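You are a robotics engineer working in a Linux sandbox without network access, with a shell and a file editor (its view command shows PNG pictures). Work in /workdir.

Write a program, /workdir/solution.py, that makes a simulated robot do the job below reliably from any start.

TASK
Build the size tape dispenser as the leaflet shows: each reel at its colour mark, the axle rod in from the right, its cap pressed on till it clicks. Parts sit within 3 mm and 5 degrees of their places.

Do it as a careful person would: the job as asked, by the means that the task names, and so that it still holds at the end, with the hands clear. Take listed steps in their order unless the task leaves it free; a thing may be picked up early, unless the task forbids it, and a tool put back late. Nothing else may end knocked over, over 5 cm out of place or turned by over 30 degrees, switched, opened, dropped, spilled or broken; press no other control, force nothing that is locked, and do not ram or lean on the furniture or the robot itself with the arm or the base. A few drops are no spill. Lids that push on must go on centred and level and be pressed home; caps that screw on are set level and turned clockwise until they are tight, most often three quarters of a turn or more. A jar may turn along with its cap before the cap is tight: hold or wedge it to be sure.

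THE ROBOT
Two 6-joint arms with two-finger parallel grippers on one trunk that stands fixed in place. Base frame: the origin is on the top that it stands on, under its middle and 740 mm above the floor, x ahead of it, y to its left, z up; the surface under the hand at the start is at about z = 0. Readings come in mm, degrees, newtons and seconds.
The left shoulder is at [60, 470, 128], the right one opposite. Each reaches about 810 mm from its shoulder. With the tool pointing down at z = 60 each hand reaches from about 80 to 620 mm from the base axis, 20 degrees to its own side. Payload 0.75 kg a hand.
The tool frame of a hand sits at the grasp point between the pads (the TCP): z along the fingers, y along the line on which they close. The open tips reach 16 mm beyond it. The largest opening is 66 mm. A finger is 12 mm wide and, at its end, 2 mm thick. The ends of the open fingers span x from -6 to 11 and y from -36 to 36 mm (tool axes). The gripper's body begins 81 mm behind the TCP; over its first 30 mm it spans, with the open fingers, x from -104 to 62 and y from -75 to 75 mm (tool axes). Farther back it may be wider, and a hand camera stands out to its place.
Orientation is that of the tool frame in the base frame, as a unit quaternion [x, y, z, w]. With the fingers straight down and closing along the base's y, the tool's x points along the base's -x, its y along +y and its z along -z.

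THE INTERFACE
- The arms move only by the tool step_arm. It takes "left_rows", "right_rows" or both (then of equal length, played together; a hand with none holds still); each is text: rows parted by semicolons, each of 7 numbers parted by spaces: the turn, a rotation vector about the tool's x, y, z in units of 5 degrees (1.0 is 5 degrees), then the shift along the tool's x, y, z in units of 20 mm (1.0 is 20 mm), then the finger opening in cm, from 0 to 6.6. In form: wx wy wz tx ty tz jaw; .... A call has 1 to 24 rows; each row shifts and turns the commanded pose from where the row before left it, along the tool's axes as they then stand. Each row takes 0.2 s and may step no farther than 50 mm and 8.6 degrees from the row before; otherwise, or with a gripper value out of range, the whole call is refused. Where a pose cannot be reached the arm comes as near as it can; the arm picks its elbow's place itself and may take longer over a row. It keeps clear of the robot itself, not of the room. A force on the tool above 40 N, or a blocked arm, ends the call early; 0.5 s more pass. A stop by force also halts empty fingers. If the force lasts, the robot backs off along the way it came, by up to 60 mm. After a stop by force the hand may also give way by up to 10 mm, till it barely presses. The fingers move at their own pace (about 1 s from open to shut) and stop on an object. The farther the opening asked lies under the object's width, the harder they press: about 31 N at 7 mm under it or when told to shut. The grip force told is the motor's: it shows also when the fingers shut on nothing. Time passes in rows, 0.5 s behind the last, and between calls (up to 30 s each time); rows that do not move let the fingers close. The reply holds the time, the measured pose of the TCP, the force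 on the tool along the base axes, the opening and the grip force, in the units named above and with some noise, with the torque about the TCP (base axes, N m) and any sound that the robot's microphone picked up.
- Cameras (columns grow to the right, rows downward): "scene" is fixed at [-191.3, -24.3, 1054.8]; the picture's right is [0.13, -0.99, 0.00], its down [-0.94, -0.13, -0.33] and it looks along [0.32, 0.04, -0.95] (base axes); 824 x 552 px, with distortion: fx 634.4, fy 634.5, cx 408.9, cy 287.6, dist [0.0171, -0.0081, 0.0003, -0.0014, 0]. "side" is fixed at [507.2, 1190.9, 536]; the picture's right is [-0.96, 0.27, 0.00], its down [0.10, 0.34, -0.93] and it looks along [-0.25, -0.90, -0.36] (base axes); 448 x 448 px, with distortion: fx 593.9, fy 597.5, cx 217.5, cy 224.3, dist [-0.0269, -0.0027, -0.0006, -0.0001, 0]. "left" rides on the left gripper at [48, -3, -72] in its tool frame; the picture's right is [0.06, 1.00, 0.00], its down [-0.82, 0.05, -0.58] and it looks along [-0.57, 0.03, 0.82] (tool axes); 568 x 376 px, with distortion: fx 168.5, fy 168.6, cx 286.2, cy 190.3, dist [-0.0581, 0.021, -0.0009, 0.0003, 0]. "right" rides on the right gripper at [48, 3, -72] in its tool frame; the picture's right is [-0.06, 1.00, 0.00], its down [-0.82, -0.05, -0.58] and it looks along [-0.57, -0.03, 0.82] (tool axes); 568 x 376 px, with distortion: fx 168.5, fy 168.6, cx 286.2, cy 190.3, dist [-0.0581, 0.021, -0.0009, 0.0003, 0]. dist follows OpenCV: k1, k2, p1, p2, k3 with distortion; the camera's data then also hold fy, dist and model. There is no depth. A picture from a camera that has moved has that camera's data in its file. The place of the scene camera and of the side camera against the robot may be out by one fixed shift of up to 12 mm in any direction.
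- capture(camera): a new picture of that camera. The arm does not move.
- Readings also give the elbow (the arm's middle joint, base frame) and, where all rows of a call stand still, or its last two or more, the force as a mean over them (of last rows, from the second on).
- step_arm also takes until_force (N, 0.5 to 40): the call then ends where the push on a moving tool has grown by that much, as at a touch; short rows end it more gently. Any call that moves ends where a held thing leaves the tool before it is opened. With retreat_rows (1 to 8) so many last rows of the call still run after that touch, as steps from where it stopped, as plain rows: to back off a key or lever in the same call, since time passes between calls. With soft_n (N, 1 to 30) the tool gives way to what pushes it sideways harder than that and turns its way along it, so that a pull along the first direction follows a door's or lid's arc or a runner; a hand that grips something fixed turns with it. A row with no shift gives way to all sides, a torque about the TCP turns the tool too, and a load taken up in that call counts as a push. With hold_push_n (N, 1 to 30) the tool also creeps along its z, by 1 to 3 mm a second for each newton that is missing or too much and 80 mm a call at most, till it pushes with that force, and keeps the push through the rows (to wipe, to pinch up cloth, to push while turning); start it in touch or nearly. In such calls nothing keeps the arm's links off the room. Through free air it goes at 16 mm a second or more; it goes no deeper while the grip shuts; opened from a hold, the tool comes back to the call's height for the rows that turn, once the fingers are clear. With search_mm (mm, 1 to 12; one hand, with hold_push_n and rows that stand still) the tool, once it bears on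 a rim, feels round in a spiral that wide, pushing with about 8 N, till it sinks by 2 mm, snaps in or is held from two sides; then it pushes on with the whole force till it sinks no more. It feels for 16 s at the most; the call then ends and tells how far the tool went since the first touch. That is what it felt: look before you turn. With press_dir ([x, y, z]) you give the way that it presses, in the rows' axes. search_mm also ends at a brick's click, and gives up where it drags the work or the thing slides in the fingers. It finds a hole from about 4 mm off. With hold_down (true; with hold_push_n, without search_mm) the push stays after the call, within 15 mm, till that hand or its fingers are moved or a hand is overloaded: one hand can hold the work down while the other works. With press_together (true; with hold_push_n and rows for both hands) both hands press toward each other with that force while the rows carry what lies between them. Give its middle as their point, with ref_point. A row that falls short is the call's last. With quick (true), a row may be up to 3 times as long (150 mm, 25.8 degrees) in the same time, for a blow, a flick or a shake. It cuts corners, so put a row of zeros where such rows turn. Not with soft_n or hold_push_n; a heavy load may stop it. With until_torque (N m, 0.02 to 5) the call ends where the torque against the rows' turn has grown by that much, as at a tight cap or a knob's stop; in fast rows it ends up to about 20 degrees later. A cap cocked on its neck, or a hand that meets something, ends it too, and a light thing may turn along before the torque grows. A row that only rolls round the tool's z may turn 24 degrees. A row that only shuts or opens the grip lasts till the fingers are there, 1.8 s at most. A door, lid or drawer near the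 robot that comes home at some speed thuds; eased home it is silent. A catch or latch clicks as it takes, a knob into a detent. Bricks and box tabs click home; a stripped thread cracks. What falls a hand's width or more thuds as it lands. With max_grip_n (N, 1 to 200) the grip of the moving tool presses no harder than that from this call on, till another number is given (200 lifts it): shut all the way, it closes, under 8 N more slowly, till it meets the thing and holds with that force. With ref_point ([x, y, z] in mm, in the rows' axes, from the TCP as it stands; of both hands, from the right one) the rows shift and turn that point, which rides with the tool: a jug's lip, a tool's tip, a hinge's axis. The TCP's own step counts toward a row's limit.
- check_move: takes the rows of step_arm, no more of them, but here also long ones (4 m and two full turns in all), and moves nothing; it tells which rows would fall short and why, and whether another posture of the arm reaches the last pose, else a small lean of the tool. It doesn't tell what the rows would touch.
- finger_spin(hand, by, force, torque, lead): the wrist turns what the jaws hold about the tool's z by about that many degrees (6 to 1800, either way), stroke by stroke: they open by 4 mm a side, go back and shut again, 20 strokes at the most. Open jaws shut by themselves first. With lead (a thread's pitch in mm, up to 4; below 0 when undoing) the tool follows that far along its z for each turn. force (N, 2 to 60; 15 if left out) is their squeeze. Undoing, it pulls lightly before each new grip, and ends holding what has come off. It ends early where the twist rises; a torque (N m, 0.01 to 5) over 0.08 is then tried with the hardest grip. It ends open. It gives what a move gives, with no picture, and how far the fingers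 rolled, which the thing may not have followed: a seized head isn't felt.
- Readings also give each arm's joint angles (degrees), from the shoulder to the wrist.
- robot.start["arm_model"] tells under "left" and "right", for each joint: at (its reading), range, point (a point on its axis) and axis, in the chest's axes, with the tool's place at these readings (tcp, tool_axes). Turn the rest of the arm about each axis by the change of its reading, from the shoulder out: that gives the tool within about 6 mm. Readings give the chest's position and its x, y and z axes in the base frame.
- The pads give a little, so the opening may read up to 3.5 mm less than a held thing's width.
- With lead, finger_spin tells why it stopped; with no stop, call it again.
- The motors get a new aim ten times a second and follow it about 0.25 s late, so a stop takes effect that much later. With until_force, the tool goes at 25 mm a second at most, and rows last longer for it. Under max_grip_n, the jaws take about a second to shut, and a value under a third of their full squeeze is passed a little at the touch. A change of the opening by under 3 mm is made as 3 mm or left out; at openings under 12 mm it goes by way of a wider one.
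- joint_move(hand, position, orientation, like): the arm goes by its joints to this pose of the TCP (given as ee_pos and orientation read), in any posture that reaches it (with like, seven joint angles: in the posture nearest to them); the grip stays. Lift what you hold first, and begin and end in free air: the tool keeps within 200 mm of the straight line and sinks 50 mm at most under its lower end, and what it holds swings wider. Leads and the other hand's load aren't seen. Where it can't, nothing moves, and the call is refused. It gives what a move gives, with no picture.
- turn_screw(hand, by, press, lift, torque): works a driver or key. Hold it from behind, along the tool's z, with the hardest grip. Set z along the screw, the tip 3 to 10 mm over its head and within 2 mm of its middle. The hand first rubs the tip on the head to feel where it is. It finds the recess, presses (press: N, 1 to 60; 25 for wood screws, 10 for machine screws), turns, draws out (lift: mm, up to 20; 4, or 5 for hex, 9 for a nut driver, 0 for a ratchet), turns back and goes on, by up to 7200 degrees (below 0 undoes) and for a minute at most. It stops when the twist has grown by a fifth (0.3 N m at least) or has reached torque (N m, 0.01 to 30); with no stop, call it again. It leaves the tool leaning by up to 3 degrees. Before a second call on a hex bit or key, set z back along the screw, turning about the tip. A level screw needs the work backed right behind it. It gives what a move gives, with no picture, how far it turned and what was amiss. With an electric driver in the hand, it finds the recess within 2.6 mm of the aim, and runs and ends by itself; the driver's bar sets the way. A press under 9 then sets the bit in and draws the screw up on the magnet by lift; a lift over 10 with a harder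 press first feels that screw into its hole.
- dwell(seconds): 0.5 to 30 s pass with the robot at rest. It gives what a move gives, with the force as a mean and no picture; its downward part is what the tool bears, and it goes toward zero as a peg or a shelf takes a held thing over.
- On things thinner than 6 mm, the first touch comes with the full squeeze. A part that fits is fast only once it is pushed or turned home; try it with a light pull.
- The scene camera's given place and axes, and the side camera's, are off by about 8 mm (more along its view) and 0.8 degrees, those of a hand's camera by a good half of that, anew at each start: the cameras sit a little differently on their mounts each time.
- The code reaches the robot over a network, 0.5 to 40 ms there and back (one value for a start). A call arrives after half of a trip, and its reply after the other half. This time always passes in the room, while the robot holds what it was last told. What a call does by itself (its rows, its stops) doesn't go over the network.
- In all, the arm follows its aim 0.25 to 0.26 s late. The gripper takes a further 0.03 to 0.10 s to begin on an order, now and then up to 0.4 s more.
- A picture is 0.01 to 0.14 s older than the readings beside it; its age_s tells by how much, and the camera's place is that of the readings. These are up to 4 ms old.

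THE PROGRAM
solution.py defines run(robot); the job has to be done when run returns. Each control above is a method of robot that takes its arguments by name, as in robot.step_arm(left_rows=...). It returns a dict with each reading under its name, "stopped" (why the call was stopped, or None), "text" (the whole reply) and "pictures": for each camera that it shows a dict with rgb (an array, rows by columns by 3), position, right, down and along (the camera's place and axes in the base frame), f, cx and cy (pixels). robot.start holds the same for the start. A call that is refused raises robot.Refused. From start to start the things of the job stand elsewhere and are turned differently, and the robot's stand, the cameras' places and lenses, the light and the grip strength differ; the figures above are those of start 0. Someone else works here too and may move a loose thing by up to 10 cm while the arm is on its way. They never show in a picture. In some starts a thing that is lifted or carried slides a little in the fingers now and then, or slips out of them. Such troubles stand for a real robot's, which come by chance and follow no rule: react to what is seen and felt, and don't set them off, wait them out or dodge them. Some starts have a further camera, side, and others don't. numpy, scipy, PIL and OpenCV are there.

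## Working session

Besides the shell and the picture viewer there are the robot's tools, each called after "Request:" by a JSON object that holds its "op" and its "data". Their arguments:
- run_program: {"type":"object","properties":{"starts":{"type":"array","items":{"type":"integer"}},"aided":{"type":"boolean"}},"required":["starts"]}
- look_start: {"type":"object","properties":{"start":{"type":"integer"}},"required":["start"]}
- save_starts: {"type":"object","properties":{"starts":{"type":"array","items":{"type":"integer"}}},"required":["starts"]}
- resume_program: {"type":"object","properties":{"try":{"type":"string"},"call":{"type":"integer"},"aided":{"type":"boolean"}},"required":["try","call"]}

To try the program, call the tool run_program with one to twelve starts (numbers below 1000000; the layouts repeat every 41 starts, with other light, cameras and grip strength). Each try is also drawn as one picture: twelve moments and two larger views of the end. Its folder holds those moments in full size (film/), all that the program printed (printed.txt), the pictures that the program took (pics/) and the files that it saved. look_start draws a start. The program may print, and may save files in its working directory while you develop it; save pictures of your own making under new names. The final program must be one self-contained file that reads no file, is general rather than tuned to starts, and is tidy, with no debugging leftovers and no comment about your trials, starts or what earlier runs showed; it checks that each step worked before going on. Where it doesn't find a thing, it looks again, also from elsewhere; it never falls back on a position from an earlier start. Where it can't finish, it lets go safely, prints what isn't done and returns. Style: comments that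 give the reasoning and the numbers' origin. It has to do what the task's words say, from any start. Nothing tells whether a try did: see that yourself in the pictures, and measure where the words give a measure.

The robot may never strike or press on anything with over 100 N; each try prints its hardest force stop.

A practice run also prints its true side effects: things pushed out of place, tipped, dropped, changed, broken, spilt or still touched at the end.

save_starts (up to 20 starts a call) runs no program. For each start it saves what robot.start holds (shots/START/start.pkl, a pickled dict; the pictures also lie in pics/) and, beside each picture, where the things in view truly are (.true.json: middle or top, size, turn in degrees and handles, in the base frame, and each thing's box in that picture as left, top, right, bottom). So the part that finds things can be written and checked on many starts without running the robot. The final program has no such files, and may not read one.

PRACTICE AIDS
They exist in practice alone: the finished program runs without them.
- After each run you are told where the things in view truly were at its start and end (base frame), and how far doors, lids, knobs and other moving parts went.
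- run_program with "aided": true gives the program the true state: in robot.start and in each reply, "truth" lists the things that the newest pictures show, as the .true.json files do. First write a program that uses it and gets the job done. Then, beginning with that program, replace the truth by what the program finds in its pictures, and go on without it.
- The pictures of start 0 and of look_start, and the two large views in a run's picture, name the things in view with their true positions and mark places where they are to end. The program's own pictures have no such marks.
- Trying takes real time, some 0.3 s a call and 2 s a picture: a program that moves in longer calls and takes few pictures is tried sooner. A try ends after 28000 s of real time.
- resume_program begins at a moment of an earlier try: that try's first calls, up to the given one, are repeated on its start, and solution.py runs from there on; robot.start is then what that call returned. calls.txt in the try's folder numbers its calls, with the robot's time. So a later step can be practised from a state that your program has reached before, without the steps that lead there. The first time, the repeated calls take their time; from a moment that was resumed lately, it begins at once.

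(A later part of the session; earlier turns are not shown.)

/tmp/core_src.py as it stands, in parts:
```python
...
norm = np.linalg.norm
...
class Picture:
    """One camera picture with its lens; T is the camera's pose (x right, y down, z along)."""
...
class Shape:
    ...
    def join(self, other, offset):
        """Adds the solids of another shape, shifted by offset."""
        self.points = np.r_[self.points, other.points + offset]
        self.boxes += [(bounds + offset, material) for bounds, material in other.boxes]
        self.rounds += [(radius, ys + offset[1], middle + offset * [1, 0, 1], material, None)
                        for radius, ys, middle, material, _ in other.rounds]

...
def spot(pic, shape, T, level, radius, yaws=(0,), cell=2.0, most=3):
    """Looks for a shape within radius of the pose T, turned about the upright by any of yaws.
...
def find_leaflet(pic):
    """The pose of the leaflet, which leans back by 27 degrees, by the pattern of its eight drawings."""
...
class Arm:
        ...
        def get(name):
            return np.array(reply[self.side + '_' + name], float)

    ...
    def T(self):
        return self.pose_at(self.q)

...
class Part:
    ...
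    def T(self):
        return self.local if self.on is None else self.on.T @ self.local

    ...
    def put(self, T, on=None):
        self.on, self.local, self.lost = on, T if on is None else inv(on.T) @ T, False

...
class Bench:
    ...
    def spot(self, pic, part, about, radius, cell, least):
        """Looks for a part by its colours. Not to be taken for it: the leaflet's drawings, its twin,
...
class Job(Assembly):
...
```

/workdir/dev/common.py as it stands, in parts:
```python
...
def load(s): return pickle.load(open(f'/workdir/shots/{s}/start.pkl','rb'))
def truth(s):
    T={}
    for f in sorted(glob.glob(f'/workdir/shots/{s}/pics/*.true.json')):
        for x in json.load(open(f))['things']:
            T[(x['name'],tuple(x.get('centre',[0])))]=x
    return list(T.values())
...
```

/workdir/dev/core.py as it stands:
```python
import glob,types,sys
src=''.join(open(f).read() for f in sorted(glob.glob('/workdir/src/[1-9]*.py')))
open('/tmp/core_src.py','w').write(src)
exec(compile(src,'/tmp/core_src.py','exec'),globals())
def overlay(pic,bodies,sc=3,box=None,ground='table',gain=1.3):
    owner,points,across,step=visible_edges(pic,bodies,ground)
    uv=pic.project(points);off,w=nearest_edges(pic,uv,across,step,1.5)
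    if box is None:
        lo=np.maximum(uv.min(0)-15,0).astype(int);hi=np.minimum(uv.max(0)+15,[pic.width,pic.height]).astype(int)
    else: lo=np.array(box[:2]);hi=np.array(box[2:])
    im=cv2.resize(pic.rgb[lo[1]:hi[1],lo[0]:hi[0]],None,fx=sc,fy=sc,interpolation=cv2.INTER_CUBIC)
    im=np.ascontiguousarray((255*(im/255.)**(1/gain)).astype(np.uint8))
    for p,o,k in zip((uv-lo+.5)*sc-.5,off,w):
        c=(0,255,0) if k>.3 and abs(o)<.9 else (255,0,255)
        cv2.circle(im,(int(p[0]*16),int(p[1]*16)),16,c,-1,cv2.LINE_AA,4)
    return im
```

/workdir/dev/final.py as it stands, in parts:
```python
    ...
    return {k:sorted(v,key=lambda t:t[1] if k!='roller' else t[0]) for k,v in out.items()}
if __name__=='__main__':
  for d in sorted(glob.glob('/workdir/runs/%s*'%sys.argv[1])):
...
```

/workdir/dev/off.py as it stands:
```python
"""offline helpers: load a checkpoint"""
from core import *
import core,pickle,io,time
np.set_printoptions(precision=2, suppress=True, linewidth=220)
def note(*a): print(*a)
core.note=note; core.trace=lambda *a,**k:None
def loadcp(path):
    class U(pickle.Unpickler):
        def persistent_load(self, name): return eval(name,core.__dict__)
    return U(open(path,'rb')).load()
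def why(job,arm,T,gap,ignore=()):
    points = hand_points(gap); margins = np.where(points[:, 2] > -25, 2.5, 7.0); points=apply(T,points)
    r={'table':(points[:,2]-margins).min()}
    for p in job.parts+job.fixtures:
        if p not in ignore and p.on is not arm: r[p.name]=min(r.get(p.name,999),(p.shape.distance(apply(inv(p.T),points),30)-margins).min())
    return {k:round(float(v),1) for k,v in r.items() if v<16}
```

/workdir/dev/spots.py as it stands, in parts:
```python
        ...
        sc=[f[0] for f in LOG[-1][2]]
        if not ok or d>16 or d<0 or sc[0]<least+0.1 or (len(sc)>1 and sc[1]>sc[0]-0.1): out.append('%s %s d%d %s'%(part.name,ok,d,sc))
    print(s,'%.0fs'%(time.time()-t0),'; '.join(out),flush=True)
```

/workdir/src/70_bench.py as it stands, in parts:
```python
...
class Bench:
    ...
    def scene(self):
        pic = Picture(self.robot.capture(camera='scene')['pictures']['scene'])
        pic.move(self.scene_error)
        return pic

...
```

```bash
cd /workdir/dev && cat > spots2.py <<'EOF'
from off import *
from common import load,truth
import sys,json,glob
from PIL import Image
class R: pass
LOG=[]
core.note=lambda *a: LOG.append(a)
def getpic(f):
    d=json.load(open(f[:-4]+'.json'));d['rgb']=np.array(Image.open(f).convert('RGB'));return d
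def parked():
    out=[]
    for d in sorted(glob.glob('/workdir/runs/02[6-9]_*')+glob.glob('/workdir/runs/0[3-9]?_*')+glob.glob('/workdir/runs/00[678]_*')):
        fs=sorted(glob.glob(d+'/pics/*_scene.png'))
        s=int(d.split('start')[1])
        if len(fs)>1 and int(fs[1].split('/')[-1][:3])<14 and s not in [o[0] for o in out] and s<40: out.append((s,fs[1]))
    return out
if __name__=='__main__':
  for s,f in parked():
    r=R();r.start=load(s);job=Job(r);t0=time.time()
    pic=Picture({**r.start['pictures']['scene'],'rgb':np.array(Image.open(f).convert('RGB'))});tr=truth(s)
    job.leaflet.put(find_leaflet(pic));out=[]
    for part in job.parts[:3]:
        LOG.clear();cell,least=(3.5,0.1)
        ok=job.spot(pic,part,part.T[:2,3],260,cell,least)
        key=dict(base='base',holder='divider',board='board',cap='cap').get(part.name,'reel')
        P=np.array([t['centre'][:2] for t in tr if t['name'].endswith(key)])
        if key=='divider': P=P.mean(0)[None]
        d=norm(P-part.T[:2,3],axis=1).min() if len(P) else -1
        out.append('%s d%d %s'%(part.name,d,[f[0] for f in LOG[-1][2]]))
    print(s,f[-28:],'; '.join(out),flush=True)
EOF
python spots2.py; grep -h "spot holder\|spot board" ../runs/026*/log.txt | cut -c1-80 | head -16
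```

```text
28 8_start28/pics/004_scene.png base d6 [0.66, 0.5, 0.43]; holder d4 [0.39, 0.31, 0.3]; board d8 [0.36, 0.3, 0.3]
38 8_start38/pics/004_scene.png base d23 [0.68, 0.49, 0.42]; holder d18 [0.27, 0.23, 0.21]; board d32 [0.43, 0.31, 0.27]
6 08_start6/pics/003_scene.png base d17 [0.6, 0.47, 0.42]; holder d18 [0.42, 0.31, 0.3]; board d-1 [0.29, 0.29, 0.25]
0 26_start0/pics/006_scene.png base d0 [0.69, 0.52, 0.44]; holder d5 [0.44, 0.39, 0.38]; board d1 [0.49, 0.36, 0.36]
1 26_start1/pics/006_scene.png base d2 [0.6, 0.41, 0.37]; holder d5 [0.3, 0.28, 0.25]; board d1 [0.36, 0.31, 0.27]
11 6_start11/pics/006_scene.png base d8 [0.7, 0.44, 0.44]; holder d11 [0.39, 0.3, 0.24]; board d8 [0.39, 0.31, 0.29]
16 6_start16/pics/006_scene.png base d11 [0.68, 0.45, 0.42]; holder d11 [0.46, 0.39, 0.35]; board d10 [0.41, 0.31, 0.3]
2 26_start2/pics/006_scene.png base d10 [0.57, 0.38, 0.38]; holder d11 [0.33, 0.31, 0.24]; board d51 [0.3, 0.29, 0.25]
4 26_start4/pics/006_scene.png base d13 [0.7, 0.5, 0.45]; holder d15 [0.43, 0.29, 0.29]; board d16 [0.46, 0.35, 0.33]
9 26_start9/pics/006_scene.png base d18 [0.54, 0.36, 0.35]; holder d13 [0.4, 0.35, 0.3]; board d16 [0.36, 0.29, 0.29]
[95 177s] spot holder [(0.44, array([270., 329.]), 10)]
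[95 177s] spot board [(0.5, array([ 296., -252.]), 0)]
[56 104s] spot holder [(0.33, array([285., 329.]), 0)]
[56 104s] spot board [(0.37, array([ 304., -252.]), -3)]
[56 103s] spot holder [(0.41, array([336., 272.]), -20)]
[56 103s] spot board [(0.36, array([ 348., -304.]), 0)]
[56 103s] spot holder [(0.47, array([330., 284.]), 0)]
[56 103s] spot board [(0.42, array([ 340., -292.]), 0)]
[56 104s] spot holder [(0.35, array([279., 284.]), 0)]
[56 104s] spot board [(0.3, array([ 288., -312.]), -3)]
[56 103s] spot holder [(0.47, array([324., 323.]), -5)]
[56 103s] spot board [(0.45, array([ 328., -244.]), -6)]
[56 101s] spot holder [(0.46, array([282., 236.]), 0)]
[56 101s] spot board [(0.32, array([ 304., -352.]), 0)]
[56 103s] spot holder [(0.45, array([276., 290.]), -5)]
[56 103s] spot board [(0.37, array([ 304., -296.]), 3)]
```

```bash
cd /workdir; ls; ls src dev; wc -l src/*; cat dev/build.sh; cat src/00* src/10* 2>/dev/null
```

```text
__pycache__
dev
pics
runs
shots
solution.py
src
start0
v
dev:
arm1.py
build.sh
cal0.py
camposes.pkl
common.py
core.py
debug.py
exp1.py
exp10.py
exp2.py
exp3.py
exp4.py
exp5.py
exp6.py
exp7.py
exp8.py
exp9.py
final.py
fing.pkl
fing1.py
fing2.py
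fing3.py
fing4.py
hist.py
layouts.py
lib0.py
mont.py
moves.py
off.py
old_shapes.py
old_vision.py
resume.sh
run1.py
segs0.pkl
spots.py
spots2.py
stats.py
t.py
t2.py
t3.py
tune.py
tv.py

src:
10_geometry.py
20_vision.py
30_shapes.py
40_hand.py
50_arm.py
60_setup.py
70_bench.py
80_job.py
90_run.py
   129 src/10_geometry.py
   458 src/20_vision.py
   141 src/30_shapes.py
   100 src/40_hand.py
   215 src/50_arm.py
    71 src/60_setup.py
   422 src/70_bench.py
   450 src/80_job.py
   131 src/90_run.py
  2117 total
#!/bin/bash
# build.sh extra.py : sources + debugging + extra
cd /workdir; cat src/[1-9]*.py dev/debug.py ${1:+dev/$1} > solution.py; python -m py_compile solution.py && echo built
import cv2
import numpy as np
from scipy.optimize import least_squares, linear_sum_assignment
from scipy.spatial.transform import Rotation

# ---------------------------------------------------------------------------
# Poses (4 x 4, mm and degrees)
# ---------------------------------------------------------------------------

norm = np.linalg.norm
inv = np.linalg.inv


def unit(v):
    v = np.asarray(v, float)
    return v / np.maximum(norm(v, axis=-1, keepdims=True), 1e-9)


def pose(position=(0, 0, 0), axes=None):
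    T = np.eye(4)
    T[:3, 3] = position
    if axes is not None:
        T[:3, :3] = axes
    return T


def shift(x=0.0, y=0.0, z=0.0):
    return pose((x, y, z))


def turn(axis, degrees):
    return pose(axes=Rotation.from_euler(axis, degrees, degrees=True).as_matrix())


def step_pose(v):
    """The pose of a shift v[:3] and a rotation vector v[3:]."""
    return pose(v[:3], Rotation.from_rotvec(np.radians(v[3:6])).as_matrix())


def pose_step(T):
    """The inverse of step_pose."""
    return np.r_[T[:3, 3], np.degrees(Rotation.from_matrix(T[:3, :3]).as_rotvec())]


def apply(T, points):
    return np.asarray(points, float) @ T[:3, :3].T + T[:3, 3]


def yaw_of(T):
    return np.degrees(np.arctan2(T[1, 0], T[0, 0]))


def angle_between(a, b):
    return np.degrees(np.arccos(np.clip(unit(a) @ unit(b), -1, 1)))


def between(A, B, share):
    """The pose that lies this share of the straight way from A to B."""
    return A @ step_pose(share * pose_step(inv(A) @ B))


def level_pose(x, y, yaw):
    return shift(x, y) @ turn('z', yaw)


def flattened(T):
    return level_pose(T[0, 3], T[1, 3], yaw_of(T))


def spun(T, toward):
    """T turned about its own y till its z points as nearly as can be toward a direction."""
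    x, _, z = np.asarray(toward, float) @ T[:3, :3]
    return T @ turn('y', np.degrees(np.arctan2(x, z)))


UP = np.array([0.0, 0.0, 1.0])
# Fingers straight down, closing along y.
DOWN = pose(axes=np.diag([-1.0, 1.0, -1.0]))

# ---------------------------------------------------------------------------
# The arms' links, from robot.start['arm_model'] with all joints turned to zero.
# Joints: waist, shoulder, elbow, forearm roll, wrist pitch, wrist roll.
# ---------------------------------------------------------------------------

UPPER_ARM, FOREARM, HAND = np.array([59.55, 0.0, 300.0]), 300.0, 199.8
JOINT_LOW = np.array([-175, -104, 2, -175, -105, -175.0])
JOINT_HIGH = np.array([175, 70, 178, 175, 126, 175.0])


def joint_frames(shoulder, q):
    """The frames behind each joint, and the tool's last."""
    frames, T = [], pose(shoulder)
    links = (np.zeros(3), np.zeros(3), UPPER_ARM, np.zeros(3), (0, 0, FOREARM), np.zeros(3))
    for link, about_y, a in zip(links, (0, 1, 1, 0, 1, 0), np.radians(q)):
        c, s = np.cos(a), np.sin(a)
        T = T @ pose(link, [[c, 0, s], [0, 1, 0], [-s, 0, c]] if about_y else [[c, -s, 0], [s, c, 0], [0, 0, 1]])
        frames.append(T)
    return frames + [T @ shift(z=HAND)]


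def forward(shoulder, q):
    return joint_frames(shoulder, q)[-1]


def backward(shoulder, T, near=None):
    """Joint angles for a tool pose, with the elbow up; out of reach, the arm is straight.

    Of the wrist's two postures it takes the one nearer to the angles near, else the usual one.
    """
    wrist = T[:3, 3] - HAND * T[:3, 2] - shoulder
    upper, crook = norm(UPPER_ARM), np.arctan2(UPPER_ARM[0], UPPER_ARM[2])
    bend = np.arccos(np.clip((wrist @ wrist - upper ** 2 - FOREARM ** 2) / (2 * upper * FOREARM), -1, 1))
    lean = np.arctan2(norm(wrist[:2]), wrist[2]) - np.arctan2(FOREARM * np.sin(bend), upper + FOREARM * np.cos(bend))
    q = np.degrees([np.arctan2(wrist[1], wrist[0]), lean - crook, bend + crook])
    R = (turn('z', q[0]) @ turn('y', q[1] + q[2]))[:3, :3].T @ T[:3, :3]
    angles = np.degrees([np.arctan2(R[1, 2], R[0, 2]), np.arccos(np.clip(R[2, 2], -1, 1)),
                         np.arctan2(R[2, 1], -R[2, 0])])
    flipped = (angles * [1, -1, 1] + [0, 180, 0] + 720) % 360 - 180
    if near is not None and norm(flipped - near[3:]) < norm(angles - near[3:]):
        angles = flipped
    return np.r_[q, angles]


def jacobian(shoulder, q):
    """How the TCP shifts (mm) and turns (degrees), in the room's axes, per degree of each joint."""
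    frames = joint_frames(shoulder, q)
    axes = np.array([F[:3, 1 if about_y else 2] for F, about_y in zip(frames, (0, 1, 1, 0, 1, 0))])
    levers = np.array([frames[-1][:3, 3] - F[:3, 3] for F in frames[:6]])
    return np.c_[np.radians(np.cross(axes, levers)), axes].T
```

```bash
cd /workdir; cat src/20* src/30*
```

```text
# ---------------------------------------------------------------------------
# Pictures and the fitting of shapes to their edges
# ---------------------------------------------------------------------------

# Colours (RGB) of the materials' upward faces as the hand cameras show them.
PAINT = dict(table=(165, 165, 150), walnut=(142, 90, 60), groove=(45, 25, 15),
             ply=(205, 172, 115), rack=(75, 76, 80), board=(165, 130, 86),
             red=(178, 53, 54), yellow=(228, 184, 59), green=(60, 127, 73),
             blue=(68, 93, 158), tape=(200, 195, 180), orange=(187, 91, 28),
             brass=(125, 89, 28), steel=(120, 118, 114), black=(34, 32, 32),
             knob=(58, 56, 56), hole=(40, 30, 20))
MATERIALS = list(PAINT)
VAGUE = ('groove', 'hole', 'tape', 'steel')     # no colour to go by
# Brightness, red against green and yellow against blue. Brightness counts
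# least, as shadows change it most.
OPPONENT = np.array([[1 / 6, 1 / 6, 1 / 6], [1.2, -1.2, 0], [0.45, 0.45, -0.9]], np.float32)
PAINT_FEATURES = np.array([PAINT[m] for m in MATERIALS], float) @ OPPONENT.T


def tint_of(rgb):
    rgb = np.log(np.asarray(rgb, np.float32) + 10)
    return np.stack([rgb.mean(-1), rgb[..., 0] - rgb[..., 1], rgb[..., 1] - rgb[..., 2]], -1)


class Picture:
    """One camera picture with its lens; T is the camera's pose (x right, y down, z along)."""

    def __init__(self, data):
        self.rgb = np.asarray(data['rgb'])
        self.height, self.width = self.rgb.shape[:2]
        self.focal = np.array([data['f'], data.get('fy', data['f'])], float)
        self.centre = np.array([data['cx'], data['cy']], float)
        self.dist = np.array(data.get('dist', np.zeros(5)), float)
        axes = np.c_[data['right'], data['down'], data['along']]
        self.T = pose(data['position'], Rotation.from_matrix(axes).as_matrix())
        self.features = cv2.GaussianBlur(self.rgb.astype(np.float32) @ OPPONENT.T, (0, 0), 0.6)
        self.blind = np.zeros((self.height, self.width), bool)
        # A fit may move the camera by about sigma along and about the axes of pivot.
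        self.pivot, self.sigma = self.T.copy(), np.zeros(6)
        self._tints = None

    def move(self, M):
        self.T, self.pivot = M @ self.T, M @ self.pivot

    def _distort(self, xy):
        k1, k2, p1, p2, k3 = self.dist
        x, y = xy[..., 0], xy[..., 1]
        r2 = np.minimum(x * x + y * y, 6.0)     # the polynomial holds inside the picture only
        gain = 1 + r2 * (k1 + r2 * (k2 + r2 * k3))
        return np.stack([x * gain + 2 * p1 * x * y + p2 * (r2 + 2 * x * x),
                         y * gain + p1 * (r2 + 2 * y * y) + 2 * p2 * x * y], -1)

    def pixels(self, local):
        """Pixels of points given in the camera's own axes."""
        xy = local[..., :2] / np.maximum(local[..., 2:], 1.0)
        return self._distort(xy) * self.focal + self.centre

    def project(self, points):
        return self.pixels(apply(inv(self.T), points))

    def rays(self, uv):
        """Unit directions of the rays through pixels, in the room's axes."""
        want = (np.asarray(uv, float) - self.centre) / self.focal
        xy = want.copy()
        for _ in range(12):
            xy += 0.8 * (want - self._distort(xy))
        return unit(np.concatenate([xy, np.ones_like(xy[..., :1])], -1)) @ self.T[:3, :3].T

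    def on_level(self, uv, z):
        """Where the rays through pixels meet the level plane at height z."""
        d = self.rays(uv)
        return self.T[:3, 3] + d * (z - self.T[2, 3]) / np.minimum(d[..., 2:], -1e-6)

    def sample(self, uv, image=None):
        """Values between the pixels; uv is rows x columns x 2."""
        uv = uv.astype(np.float32)
        return cv2.remap(self.features if image is None else image, uv[..., 0], uv[..., 1],
                         cv2.INTER_LINEAR, borderMode=cv2.BORDER_REPLICATE)

    def shows(self, uv, margin=3):
        """Which pixels lie inside the picture and not behind the hand's own fingers."""
        u, v = uv[..., 0], uv[..., 1]
        inside = (u > margin) & (u < self.width - 1 - margin) & (v > margin) & (v < self.height - 1 - margin)
        return inside & ~self.blind[np.where(inside, v, 0).astype(int), np.where(inside, u, 0).astype(int)]

    def tints(self):
        """Log brightness and log colour ratios, balanced so that the grey table has its usual colour."""
        if self._tints is None:
            tints, table = tint_of(cv2.GaussianBlur(self.rgb, (0, 0), 0.8)), tint_of(PAINT['table'])
            grid = np.stack(np.meshgrid(np.arange(0, 480, 12), np.arange(-480, 481, 12), [0]), -1).reshape(-1, 3)
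            grid = grid[(grid - self.T[:3, 3]) @ self.T[:3, 2] > 20]
            uv = self.project(grid)
            u, v = uv[self.shows(uv)].astype(int).T
            grey = tints[v, u]
            grey = grey[(norm(grey[:, 1:] - table[1:], axis=1) < 0.22) & (grey[:, 0] > table[0] - 0.6)]
            self._tints = tints + (table - np.median(grey, 0) if len(grey) > 40 else 0)
        return self._tints


class Shape:
    """A rigid shape of boxes and cylinders, with sample points along their edges."""

    def __init__(self):
        self.boxes, self.rounds = [], []
        self.points, self.tangents = np.zeros((0, 3)), np.zeros((0, 3))

    def line(self, a, b, spacing=3.0):
        a, b = np.array(a, float), np.array(b, float)
        n = max(1, int(round(norm(b - a) / spacing)))
        self.points = np.r_[self.points, a + (b - a) * ((np.arange(n) + 0.5) / n)[:, None]]
        self.tangents = np.r_[self.tangents, np.tile(unit(b - a), (n, 1))]

    def box(self, xs, ys, zs, material, spacing=3.0):
        """A box between the given bounds; without a spacing it only hides what is behind it."""
        self.boxes.append((np.array([xs, ys, zs], float).T, MATERIALS.index(material)))
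        if spacing:
            for i in (0, 1):
                for j in (0, 1):
                    self.line((xs[0], ys[i], zs[j]), (xs[1], ys[i], zs[j]), spacing)
                    self.line((xs[i], ys[0], zs[j]), (xs[i], ys[1], zs[j]), spacing)
                    self.line((xs[i], ys[j], zs[0]), (xs[i], ys[j], zs[1]), spacing)
        return self

    def round(self, radius, ys, material, x=0.0, z=0.0, spacing=2.0):
        """A cylinder along y through (x, z)."""
        self.rounds.append((radius, np.array(ys, float), np.array([x, 0, z], float),
                            MATERIALS.index(material), spacing))
        if spacing:
            a = np.linspace(0, 2 * np.pi, max(12, int(2 * np.pi * radius / spacing)), endpoint=False)
            for y in ys if abs(ys[1] - ys[0]) > 0.2 else ys[:1]:
                self.points = np.r_[self.points, np.c_[x + radius * np.cos(a), 0 * a + y, z + radius * np.sin(a)]]
                self.tangents = np.r_[self.tangents, np.c_[-np.sin(a), 0 * a, np.cos(a)]]
        return self

    def join(self, other, offset):
        """Adds the solids of another shape, shifted by offset."""
        self.points = np.r_[self.points, other.points + offset]
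        self.boxes += [(bounds + offset, material) for bounds, material in other.boxes]
        self.rounds += [(radius, ys + offset[1], middle + offset * [1, 0, 1], material, None)
                        for radius, ys, middle, material, _ in other.rounds]

    def edges(self, eye):
        """The edge samples, with the cylinders' outlines as seen from eye."""
        points, tangents = [self.points], [self.tangents]
        for radius, ys, middle, _, spacing in self.rounds:
            n = int((ys[1] - ys[0]) / spacing) if spacing else 0
            to_eye = (eye - middle)[[0, 2]]
            if n == 0 or norm(to_eye) < 1.05 * radius:
                continue
            y = ys[0] + (ys[1] - ys[0]) * (np.arange(n) + 0.5) / n
            for side in (-1, 1):
                a = np.arctan2(to_eye[1], to_eye[0]) + side * np.arccos(radius / norm(to_eye))
                points.append(middle + np.c_[0 * y + radius * np.cos(a), y, 0 * y + radius * np.sin(a)])
                tangents.append(np.tile([0.0, 1.0, 0.0], (n, 1)))
        return np.concatenate(points), np.concatenate(tangents)

    def cast(self, eye, rays):
        """Distance, material and surface normal of the first hit of each ray."""
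        rays = np.where(np.abs(rays) < 1e-9, 1e-9, rays)
        depth, paint, normal = np.full(len(rays), np.inf), np.zeros(len(rays), int), np.zeros((len(rays), 3))
        for bounds, material in self.boxes:
            t = (bounds[:, None, :] - eye) / rays
            enter = t.min(0)
            near = enter.max(1)
            hit = np.flatnonzero((near < t.max(0).min(1)) & (near > 0) & (near < depth))
            axis = enter[hit].argmax(1)
            depth[hit], paint[hit], normal[hit] = near[hit], material, 0
            normal[hit, axis] = -np.sign(rays[hit, axis])
        for radius, ys, middle, material, _ in self.rounds:
            o, d = (eye - middle)[[0, 2]], rays[:, [0, 2]]
            a, b = (d * d).sum(1), d @ o
            square = b * b - a * (o @ o - radius ** 2)
            root = np.sqrt(np.maximum(square, 0))
            t = (ys[:, None] - eye[1]) / rays[:, 1]
            side, end = (-b - root) / a, t.min(0)
            near = np.maximum(side, end)
            hit = np.flatnonzero((square > 0) & (near < np.minimum((-b + root) / a, t.max(0)))
                                 & (near > 0) & (near < depth))
            depth[hit], paint[hit] = near[hit], material
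            outward = (eye - middle + rays[hit] * near[hit, None]) * [1, 0, 1] / radius
            normal[hit] = np.where((side > end)[hit, None], outward, -np.sign(rays[hit]) * [0, 1, 0])
        return depth, paint, normal

    def distance(self, points, enough):
        """How far each point lies outside the shape; beyond enough, only roughly."""
        if len(self.points):
            rough = np.maximum(self.points.min(0) - points, points - self.points.max(0)).max(1)
            if rough.min() > enough:
                return rough
        gaps = [np.maximum(bounds[0] - points, points - bounds[1]) for bounds, _ in self.boxes]
        gaps += [np.c_[norm((points - middle)[:, [0, 2]], axis=1) - radius,
                       np.maximum(ys[0] - points[:, 1], points[:, 1] - ys[1])] for radius, ys, middle, _, _ in self.rounds]
        return np.min([norm(np.maximum(g, 0), axis=1) + np.minimum(g.max(1), 0) for g in gaps], 0)


class Body:
    """A shape at a pose, for one fit.

    sigma: how far it may be off, along and about its own axes (0: not at all).
    on: a body that it sits in, or a picture whose hand holds it; it moves with that.
    used: False if it only hides other things.
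    """

    def __init__(self, shape, T, sigma=(0,) * 6, on=None, used=True):
        self.shape, self.T, self.sigma = shape, T.copy(), np.array(sigma, float)
        self.on, self.used = on, used
        self.seen, self.match, self.spread = 0, 0.0, self.sigma

    @property
    def pivot(self):
        return self.T

    def move(self, M):
        self.T = M @ self.T


def look_through(pic, bodies, uv, ground):
    """Distance and expected colour of what the pixels uv show."""
    eye, rays = pic.T[:3, 3], pic.rays(uv)
    depth = np.full(len(uv), 1e4)
    paint, normal = np.full(len(uv), MATERIALS.index(ground)), np.tile([0.0, 0.0, 1.0], (len(uv), 1))
    for body in bodies:
        d, m, n = body.shape.cast(apply(inv(body.T), eye), rays @ body.T[:3, :3])
        hit = d < depth
        depth[hit], paint[hit], normal[hit] = d[hit], m[hit], n[hit] @ body.T[:3, :3].T
    # The light comes from above: upright faces show about half as bright.
    shade = 0.55 + 0.45 * np.clip(normal[:, 2], -0.3, 1)
    return depth, PAINT_FEATURES[paint] * shade[:, None]


def visible_edges(pic, bodies, ground):
    """The edge samples in view: owner, point, pixel normal and expected colour step."""
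    eye = pic.T[:3, 3]
    owner, points, tangents = [], [], []
    for i, body in enumerate(bodies):
        if body.used:
            p, t = body.shape.edges(apply(inv(body.T), eye))
            owner.append(np.full(len(p), i))
            points.append(apply(body.T, p))
            tangents.append(t @ body.T[:3, :3].T)
    owner, points, tangents = map(np.concatenate, (owner, points, tangents))
    uv = pic.project(points)
    along = pic.project(points + tangents) - uv
    keep = pic.shows(uv) & ((points - eye) @ pic.T[:3, 2] > 15)
    # An edge seen end on says little; of samples that crowd in one place, one is enough.
    keep &= norm(np.cross(tangents, unit(points - eye)), axis=1) > 0.2
    owner, points, uv, along = owner[keep], points[keep], uv[keep], unit(along[keep])
    across = np.c_[-along[:, 1], along[:, 0]]
    across *= np.where(across @ [0.8, 0.6] < 0, -1, 1)[:, None]
    offsets = np.array([-0.15, 0.15, -1.3, 1.3])
    depth, colour = look_through(pic, bodies, (uv + offsets[:, None, None] * across).reshape(-1, 2), ground)
    depth, colour = depth.reshape(4, -1), colour.reshape(4, -1, 3)
    step, wide_step = colour[1] - colour[0], colour[3] - colour[2]
    size = norm(step, axis=1)
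    keep = (depth[:2].min(0) > norm(points - eye, axis=1) - 3.5) & (size > 12)
    # Where a second edge runs within the blur, the two cannot be told apart.
    keep &= norm(wide_step - step, axis=1) < 0.6 * size
    cell = np.c_[np.floor(uv / 2), np.round(across * 1.2)][keep]
    index = np.flatnonzero(keep)[np.unique(cell, axis=0, return_index=True)[1]]
    return owner[index], points[index], across[index], step[index]


def edge_strength(pic, uv, across, step, reach):
    """How well the picture shows the expected colour step, every half pixel across each edge."""
    offsets = np.arange(-reach - 1.5, reach + 1.6, 0.5)
    line = uv[:, None] + offsets[None, :, None] * across[:, None]
    along = np.c_[across[:, 1], -across[:, 0]][:, None]
    profile = (pic.sample(line - along) + pic.sample(line) + pic.sample(line + along)) / 3
    change = profile[:, 4:] - profile[:, :-4]
    # Steps count in proportion to the brightness about them, so shadows do no harm.
    light = 95 / (15 + profile[..., 0].max(1))
    strength = np.einsum('nkc,nc->nk', change, unit(step)) * (light / np.sqrt(45 * norm(step, axis=1)))[:, None]
    return offsets[2:-2], np.where(pic.shows(line[:, 2:-2], 1), strength, 0)


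def nearest_edges(pic, uv, across, step, reach):
    """For each sample the offset (pixels) of the likeliest edge and its weight (0: none)."""
    offsets, strength = edge_strength(pic, uv, across, step, reach)
    middle = strength[:, 1:-1]
    peak = (middle >= strength[:, :-2]) & (middle > strength[:, 2:]) & (middle > 0.1)
    merit = np.where(peak, np.sqrt(np.clip(middle, 0, 0.8)) * np.exp(-0.5 * (offsets[1:-1] / reach) ** 2), 0)
    k, n = merit.argmax(1) + 1, np.arange(len(uv))
    a, b, c = strength[n, k - 1], strength[n, k], strength[n, k + 1]
    offset = offsets[k] + 0.25 * (a - c) / np.minimum(a - 2 * b + c, -1e-6) * (merit.max(1) > 0)
    return offset, np.where(merit.max(1) > 0, np.clip(b / 0.4, 0, 1), 0)
< truncated lines 288-317 >
...arts = []
        for pic in pictures:
            owner, points, across, step = visible_edges(pic, bodies, ground)
            if len(owner) == 0:
                continue
            uv = pic.project(points)
            slope = np.stack([((pic.project(points + 0.1 * e) - uv) * across).sum(1) * 10 for e in np.eye(3)], 1)
            J = np.zeros((len(uv), len(things), 6))
            J[:, things.index(pic)] = -np.einsum('nc,ncd->nd', slope, twist(points, pic.pivot))
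            for i, body in enumerate(bodies):
                mine = owner == i
                for moved in (body, body.on):
                    if moved in things:
                        J[mine, things.index(moved)] += np.einsum('nc,ncd->nd', slope[mine],
                                                                  twist(points[mine], moved.pivot))
            # The shapes are true to about 0.3 mm, which near the lens is more than a pixel.
            scale = np.hypot(1, 0.3 * norm(slope, axis=1))
            offset, weight = nearest_edges(pic, uv, across, step, reach + 0.5)
            parts.append((owner, J.reshape(len(uv), -1)[:, free] / scale[:, None], offset / scale, weight))
        if not parts:
            break
        owner, J, offset, weight = map(np.concatenate, zip(*parts))
        x = np.zeros(free.sum())
        # Neighbouring samples err alike, so each counts as if it were 1.2 pixels unsure.
        for width in reach * np.array([1.0, 0.6, 0.4, 0.3, 0.3, 0.3]):
            w = weight / (1 + ((offset - J @ x) / max(width, 0.5)) ** 2) ** 2 / 1.2 ** 2
            H = (J.T * w) @ J + np.diag(sigma[free] ** -2.0)
            x = np.linalg.solve(H, (J.T * w) @ offset - total[free] / sigma[free] ** 2)
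        change, covariance = np.zeros(len(sigma)), np.zeros((len(sigma), len(sigma)))
        change[free], covariance[np.ix_(free, free)] = x, inv(H)
        total += change
        move_all(things, change.reshape(-1, 6))
        for i, thing in enumerate(things):
            thing.covariance = covariance[6 * i:6 * i + 6, 6 * i:6 * i + 6]
            thing.spread = np.sqrt(np.diag(thing.covariance))
        found = (weight > 0.3) & (np.abs(offset - J @ x) < 0.9)
        for i, body in enumerate(bodies):
            body.seen = int((owner == i).sum())
            body.match = found[owner == i].sum() / max(body.seen, 1)


def search(pic, bodies, ground='table', tries=2500):
    """Brings the camera and the first body near their fit from far off: random trial poses,
    narrowed down on ever sharper copies of the picture. Bodies that sit in the first go along."""
    main = bodies[0]
    riders = [i for i, b in enumerate(bodies) if b is main or b.on is main]
    owner, points, across, step = visible_edges(pic, bodies, ground)
    random = np.random.default_rng(0)
    index = random.permutation(np.flatnonzero(np.isin(owner, riders)))[:260]
    if len(index) < 6:
        return
    points, across, step = points[index], across[index], step[index]
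    sigma = np.r_[pic.sigma * (main.on is not pic), main.sigma]

    def moves(trials, T):
        M = np.tile(np.eye(4), (len(trials), 1, 1))
        M[:, :3, :3], M[:, :3, 3] = Rotation.from_rotvec(np.radians(trials[:, 3:])).as_matrix(), trials[:, :3]
        return T @ M @ inv(T)

    def project(trials):
        M = inv(moves(trials[:, :6], pic.pivot) @ pic.T) @ moves(trials[:, 6:], main.T)
        return pic.pixels(points @ M[:, :3, :3].transpose(0, 2, 1) + M[:, None, :3, 3])

    trials = np.r_[np.zeros((1, 12)), 1.2 * random.normal(size=(tries, 12))] * (sigma > 0)
    # The blur matches the spacing of the trials, in pixels.
    scatter = np.median(norm(project(trials[1:200] * sigma) - pic.project(points), axis=2))
    for width in (0.45, 0.25, 0.14, 0.08, 0.04):
        blur = float(np.clip(0.45 * width * scatter, 0.8, 4.0))
        image = cv2.GaussianBlur(pic.features, (0, 0), blur)
        uv = project(trials * sigma)
        low, high = pic.sample(uv - 1.2 * blur * across, image), pic.sample(uv + 1.2 * blur * across, image)
        light = 95 / (15 + np.maximum(low[..., 0], high[..., 0]))
        strength = ((high - low) * unit(step)).sum(2) * light / np.sqrt(45 * norm(step, axis=1))
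        score = np.where(pic.shows(uv, 1), np.clip(strength, -0.2, 0.6), 0.05).mean(1) - 0.001 * (trials ** 2).sum(1)
        best = trials[np.argsort(-score)[:40]]
        trials = np.r_[best, np.repeat(best, tries // 80, 0)]
        trials[40:] += 0.6 * width * random.normal(size=trials[40:].shape) * (sigma > 0)
    steps = np.zeros((1 + len(bodies), 6))
    steps[:2] = (best[0] * sigma).reshape(2, 6)
    move_all([pic] + bodies, steps)


def likeness(tints, material):
    """From 0 to 1: how much tints look like the material, lit or in shade."""
    paint = tint_of(PAINT[material])
    off = tints - paint
    bright = np.maximum(np.maximum(off[..., 0] - 0.2, -0.7 - off[..., 0]), 0) / 0.2
    # Strong colours fade or deepen with the light far more than their hue changes.
    depth, hue = norm(paint[1:]), unit(paint[1:] + 1e-3)
    along = off[..., 1:] @ hue / (0.08 + 0.27 * depth)
    aside = off[..., 1:] @ np.array([-hue[1], hue[0]]) / (0.07 + 0.07 * depth)
    return np.exp(-0.5 * (bright ** 2 + along ** 2 + aside ** 2)).astype(np.float32)


def spot(pic, shape, T, level, radius, yaws=(0,), cell=2.0, most=3):
    """Looks for a shape within radius of the pose T, turned about the upright by any of yaws.

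    The picture is flattened onto the plane at height level and compared with the shape's
    colours, which also have to end at its outline. Gives the best few as (score, pose).
    """
    extent = int(norm(shape.points, axis=1).max() * 1.25 / cell) + 6
    span = extent + int(radius / cell)
    steps = np.arange(-span, span + 1) * cell
    ground = np.stack(np.meshgrid(T[0, 3] + steps, T[1, 3] + steps, [level], indexing='ij'), -1)[:, :, 0]
    eye, uv = pic.T[:3, 3], pic.project(ground)
    shown = (pic.shows(uv, 1) & ((ground - eye) @ pic.T[:3, 2] > 20)).astype(np.float32)
    tints = pic.sample(uv, pic.tints())
    middle = slice(span - extent, span + extent + 1)
    rays = unit(ground[middle, middle] - eye).reshape(-1, 3)
    maps, scores, poses = {}, [], []

    def total(image, mask):
        return cv2.matchTemplate(image, mask.astype(np.float32), cv2.TM_CCORR)

    for yaw in yaws:
        poses.append(pose(T[:3, 3], (turn('z', yaw) @ T)[:3, :3]))
        depth, paint, _ = shape.cast(apply(inv(poses[-1]), eye), rays @ poses[-1][:3, :3])
        paint = np.where(np.isfinite(depth), paint, -1).reshape(2 * extent + 1, -1)
        counts = {m: (paint == i).sum() for i, m in enumerate(MATERIALS) if m not in VAGUE and (paint == i).any()}
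        if not counts:
            return []
        for m in counts:
            if m not in maps:
                maps[m] = likeness(tints, m) * shown
        inner = np.isin(paint, [MATERIALS.index(m) for m in counts])
        away = cv2.distanceTransform((paint < 0).astype(np.uint8), cv2.DIST_L2, 3) * cell
        rim = (away > 3) & (away < 12)
        # What is out of view counts for nothing, but at least half has to be in view.
        inside = sum(total(maps[m], paint == MATERIALS.index(m)) for m in counts)
        inside /= np.maximum(total(shown, inner), 0.5 * inner.sum()) + 0.1 * inner.sum()
        outside = total(maps[max(counts, key=counts.get)], rim) / np.maximum(total(shown, rim), 0.3 * rim.sum())
        scores.append(inside - outside)
    turned, score = np.argmax(scores, 0), np.max(scores, 0)
    x, y = np.meshgrid(*[steps[extent:len(steps) - extent]] * 2, indexing='ij')
    score[np.hypot(x, y) > radius + cell] = -1
    found = []
    for _ in range(most):
        k = np.unravel_index(score.argmax(), score.shape)
        if score[k] > 0.1:
            found.append((float(score[k]), shift(x[k], y[k]) @ poses[turned[k]]))
        score[np.hypot(x - x[k], y - y[k]) < 22] = -1
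    return found


# ---------------------------------------------------------------------------
# The parts, as measured in close pictures. In each part's own axes y runs along
# the dispenser (to the left), x away from the colour marks and z up.
# ---------------------------------------------------------------------------

COLOURS = ('red', 'yellow', 'green', 'blue')
SLOTS = (-84, -42, 0, 42, 84)           # y of the base's slots, and of the holder's
BAYS = (63, 21, -21, -63)               # y of the colour marks and their reels
RESTS = (-115, -77, -39)                # y of the rod and the rollers on the board
AXLE_X, AXLE_Z = 4.0, 50.4              # the line of the dividers' holes, in the base's axes
FACE = 87.0                             # y of the outer dividers' outer faces, either way
NOTCHES, NOTCH_Z = (41, -33), 77.2      # where the rollers lie
KNOB, TIP = -42.0, 146.0                # y of the face of the rod's knob, and of its tip
KNOB_END = KNOB - 17.9


def spans(start, cuts, half_width, end):
    """What is left between start and end when a gap is cut about each of cuts."""
    return np.r_[start, np.add.outer(cuts, [-half_width, half_width]).ravel(), end].reshape(-1, 2)


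def make_base(colours):
    """Five slots between two rims, and for each reel a colour mark and a pair of ribs."""
    floor, deck, rim, chamfer = 10.5, 20.9, 22.0, 0.2
    x0, x1, whole = AXLE_X - 51.3, AXLE_X + 51.3, (-110, 110)
    s = Shape().box((-64, 64), whole, (0, floor - 0.1), 'walnut')
    s.box((-64, x0 - chamfer), whole, (floor, rim), 'walnut').box((x1 + chamfer, 64), whole, (floor, rim), 'walnut')
    s.box((x0 - chamfer, x0), whole, (floor, deck), 'walnut', None)
    s.box((x1, x1 + chamfer), whole, (floor, deck), 'walnut', None)
    for y0, y1 in spans(-110, SLOTS, 3.3, 110):
        s.box((x0, x1), (y0, y1), (floor, deck - chamfer), 'walnut', None)
        s.box((x0, x1), (y0 + chamfer * (y0 > -110), y1 - chamfer * (y1 < 110)), (deck - chamfer, deck), 'walnut', None)
    for y in whole:
        s.line((x0, y, deck), (x1, y, deck))
    for y in SLOTS:
        s.box((x0, x1), (y - 3.3, y + 3.3), (floor - 0.1, deck - chamfer), 'groove')
    for colour, y in zip(colours, BAYS):
        s.box((-62.6, -49.3), (y - 16.5, y + 16.5), (rim, rim + 0.02), colour, 2.0)
        for x in (AXLE_X - 20.65, AXLE_X + 20.65):
            s.box((x - 3.25, x + 3.25), (y - 14.9, y + 14.9), (deck, 27), 'walnut')
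    return s


def make_divider():
    """About the middle of its countersunk hole; two notches in its top."""
    faces, notch_floor, top, chamfer = (-3, 3), 22.9, 35.0, 2.1
    s = Shape().box((-50, 50), faces, (-40, notch_floor), 'ply', 2.0)
    for x0, x1 in spans(-50, (-37, 37), 4.35, 50):
        s.box((x0, x1), faces, (notch_floor, top - chamfer), 'ply', None)
        s.box((x0 + chamfer, x1 - chamfer), faces, (top - chamfer, top), 'ply', None)
        for y in faces:
            s.line((x0 + chamfer, y, top), (x1 - chamfer, y, top), 2.0)
            for x in (x0, x1):
                s.line((x, y, notch_floor), (x, y, top - chamfer), 2.0)
        for x in (x0, x1):
            s.line((x, -3, top - chamfer), (x, 3, top - chamfer), 1.5)
    return s.round(6.15, (-3.02, 3.02), 'hole')


def make_holder():
    """A plate with two slotted rails, in which the dividers stand at first."""
    s = Shape().box((-55, 55), (-110, 110), (0, 5), 'rack')
    for ys in spans(-105, SLOTS, 3.3, 105):
        for x in (-30, 30):
            s.box((x - 6.15, x + 6.15), ys, (5, 18.3), 'rack')
    return s


def make_board():
    """With two notched rests for the rollers and the rod."""
    s = Shape().box((-114.8, 114.8), (-139.6, 139.6), (0, 8), 'board', 4.0)
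    for ys in spans(-133.6, RESTS, 5, -21):
        for x in (-60, 60):
            s.box((x - 4.8, x + 4.8), ys, (8, 26), 'board')
    return s


def make_reel(colour):
    s = Shape().round(28, (-12, -10.05), colour).round(28, (10.05, 12), colour)
    return s.round(26.7, (-10.05, 10.05), 'tape').round(10.8, (-12.02, 12.02), 'hole')


def make_cap():
    """Its opening faces -y; its closed end is chamfered."""
    s = Shape().round(10.95, (-10, 8), 'orange', spacing=1.2).round(9, (8, 10), 'orange', spacing=None)
    return s.round(9, (10, 10.02), 'orange', spacing=1.2)


def make_rod():
    """About the point where it is gripped, just clear of the rest that it lies on."""
    s = Shape().round(12, (KNOB_END, KNOB), 'knob', spacing=1.5)
    return s.round(3.9, (KNOB, TIP - 11), 'steel').round(2.5, (TIP - 11, TIP), 'steel')


def make_roller():
    s = Shape().round(7.8, (-99.9, -90.3), 'brass').round(7.8, (90.3, 99.9), 'brass')
    return s.round(3.9, (-90.3, 90.3), 'brass')


BASE, DIVIDER, HOLDER, BOARD = make_base(COLOURS), make_divider(), make_holder(), make_board()
CAP, ROD, ROLLER = make_cap(), make_rod(), make_roller()
REELS = {colour: make_reel(colour) for colour in COLOURS}
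# The room that the leaflet (A3) and its stand take up, about the middle of its lower edge,
# with 8 mm more for the doubt in its place.
LEAFLET = Shape().box((-8, 170), (-218, 218), (-8, 305), 'table', None)
LYING = turn('x', 90)       # a reel or the cap with its axis upright


def read_marks(pictures):
    """The colours of the marks from left to right, from pictures placed in the base's axes."""
    # Beside the lettering, at both ends of each mark.
    points = np.array([[(x, y + side, 22) for x in (-59, -56, -53) for side in (-14, 14)] for y in BAYS], float)
    votes = 0
    for pic in pictures:
        uv = pic.project(points)
        tints = pic.sample(uv, pic.tints())
        votes = votes + np.array([(likeness(tints, colour) * pic.shows(uv)).sum(1) for colour in COLOURS])
    return [COLOURS[i] for i in linear_sum_assignment(-votes.T)[1]]


def find_leaflet(pic):
    """The pose of the leaflet, which leans back by 27 degrees, by the pattern of its eight drawings."""
    y, z = (v.ravel() for v in np.meshgrid(np.arange(-225, 226, 10.0), np.arange(-15, 240, 15.0)))
    dark = 0.3 * ((np.abs(y) > 210) | (z < 0))
    for y0, z0, half_height, depth in ((148, 200, 18, 1), (48, 195, 25, 0.4), (-52, 197, 25, 0.4), (-152, 197, 22, 0.3),
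                                       (130, 50, 35, 0.3), (48, 65, 25, 0.4), (-52, 72, 24, 0.9), (-152, 72, 29, 1)):
        dark[np.hypot((y - y0) / 46, (z - z0) / half_height) < 1] = depth
    sheet, light = np.c_[0 * y, y, z], cv2.GaussianBlur(pic.tints()[..., 0], (0, 0), 2.0)
    places = np.stack(np.meshgrid(np.arange(380, 581, 5), np.arange(-180, 201, 5), [0]), -1).reshape(-1, 1, 3)
    found = []
    for yaw in (-5, 0, 5):
        lean = turn('z', yaw) @ turn('y', 27)
        uv = pic.project(places + apply(lean, sheet))
        shown = pic.shows(uv)
        a, b = (shown * (v - (shown * v).sum(1, keepdims=True) / (shown.sum(1, keepdims=True) + 1e-6))
                for v in (-pic.sample(uv, light), dark))
        score = (unit(a) * unit(b)).sum(1) * shown.mean(1) ** 0.25
        found.append((score.max(), shift(*places[score.argmax(), 0]) @ lean))
    return max(found, key=lambda entry: entry[0])[1]
```

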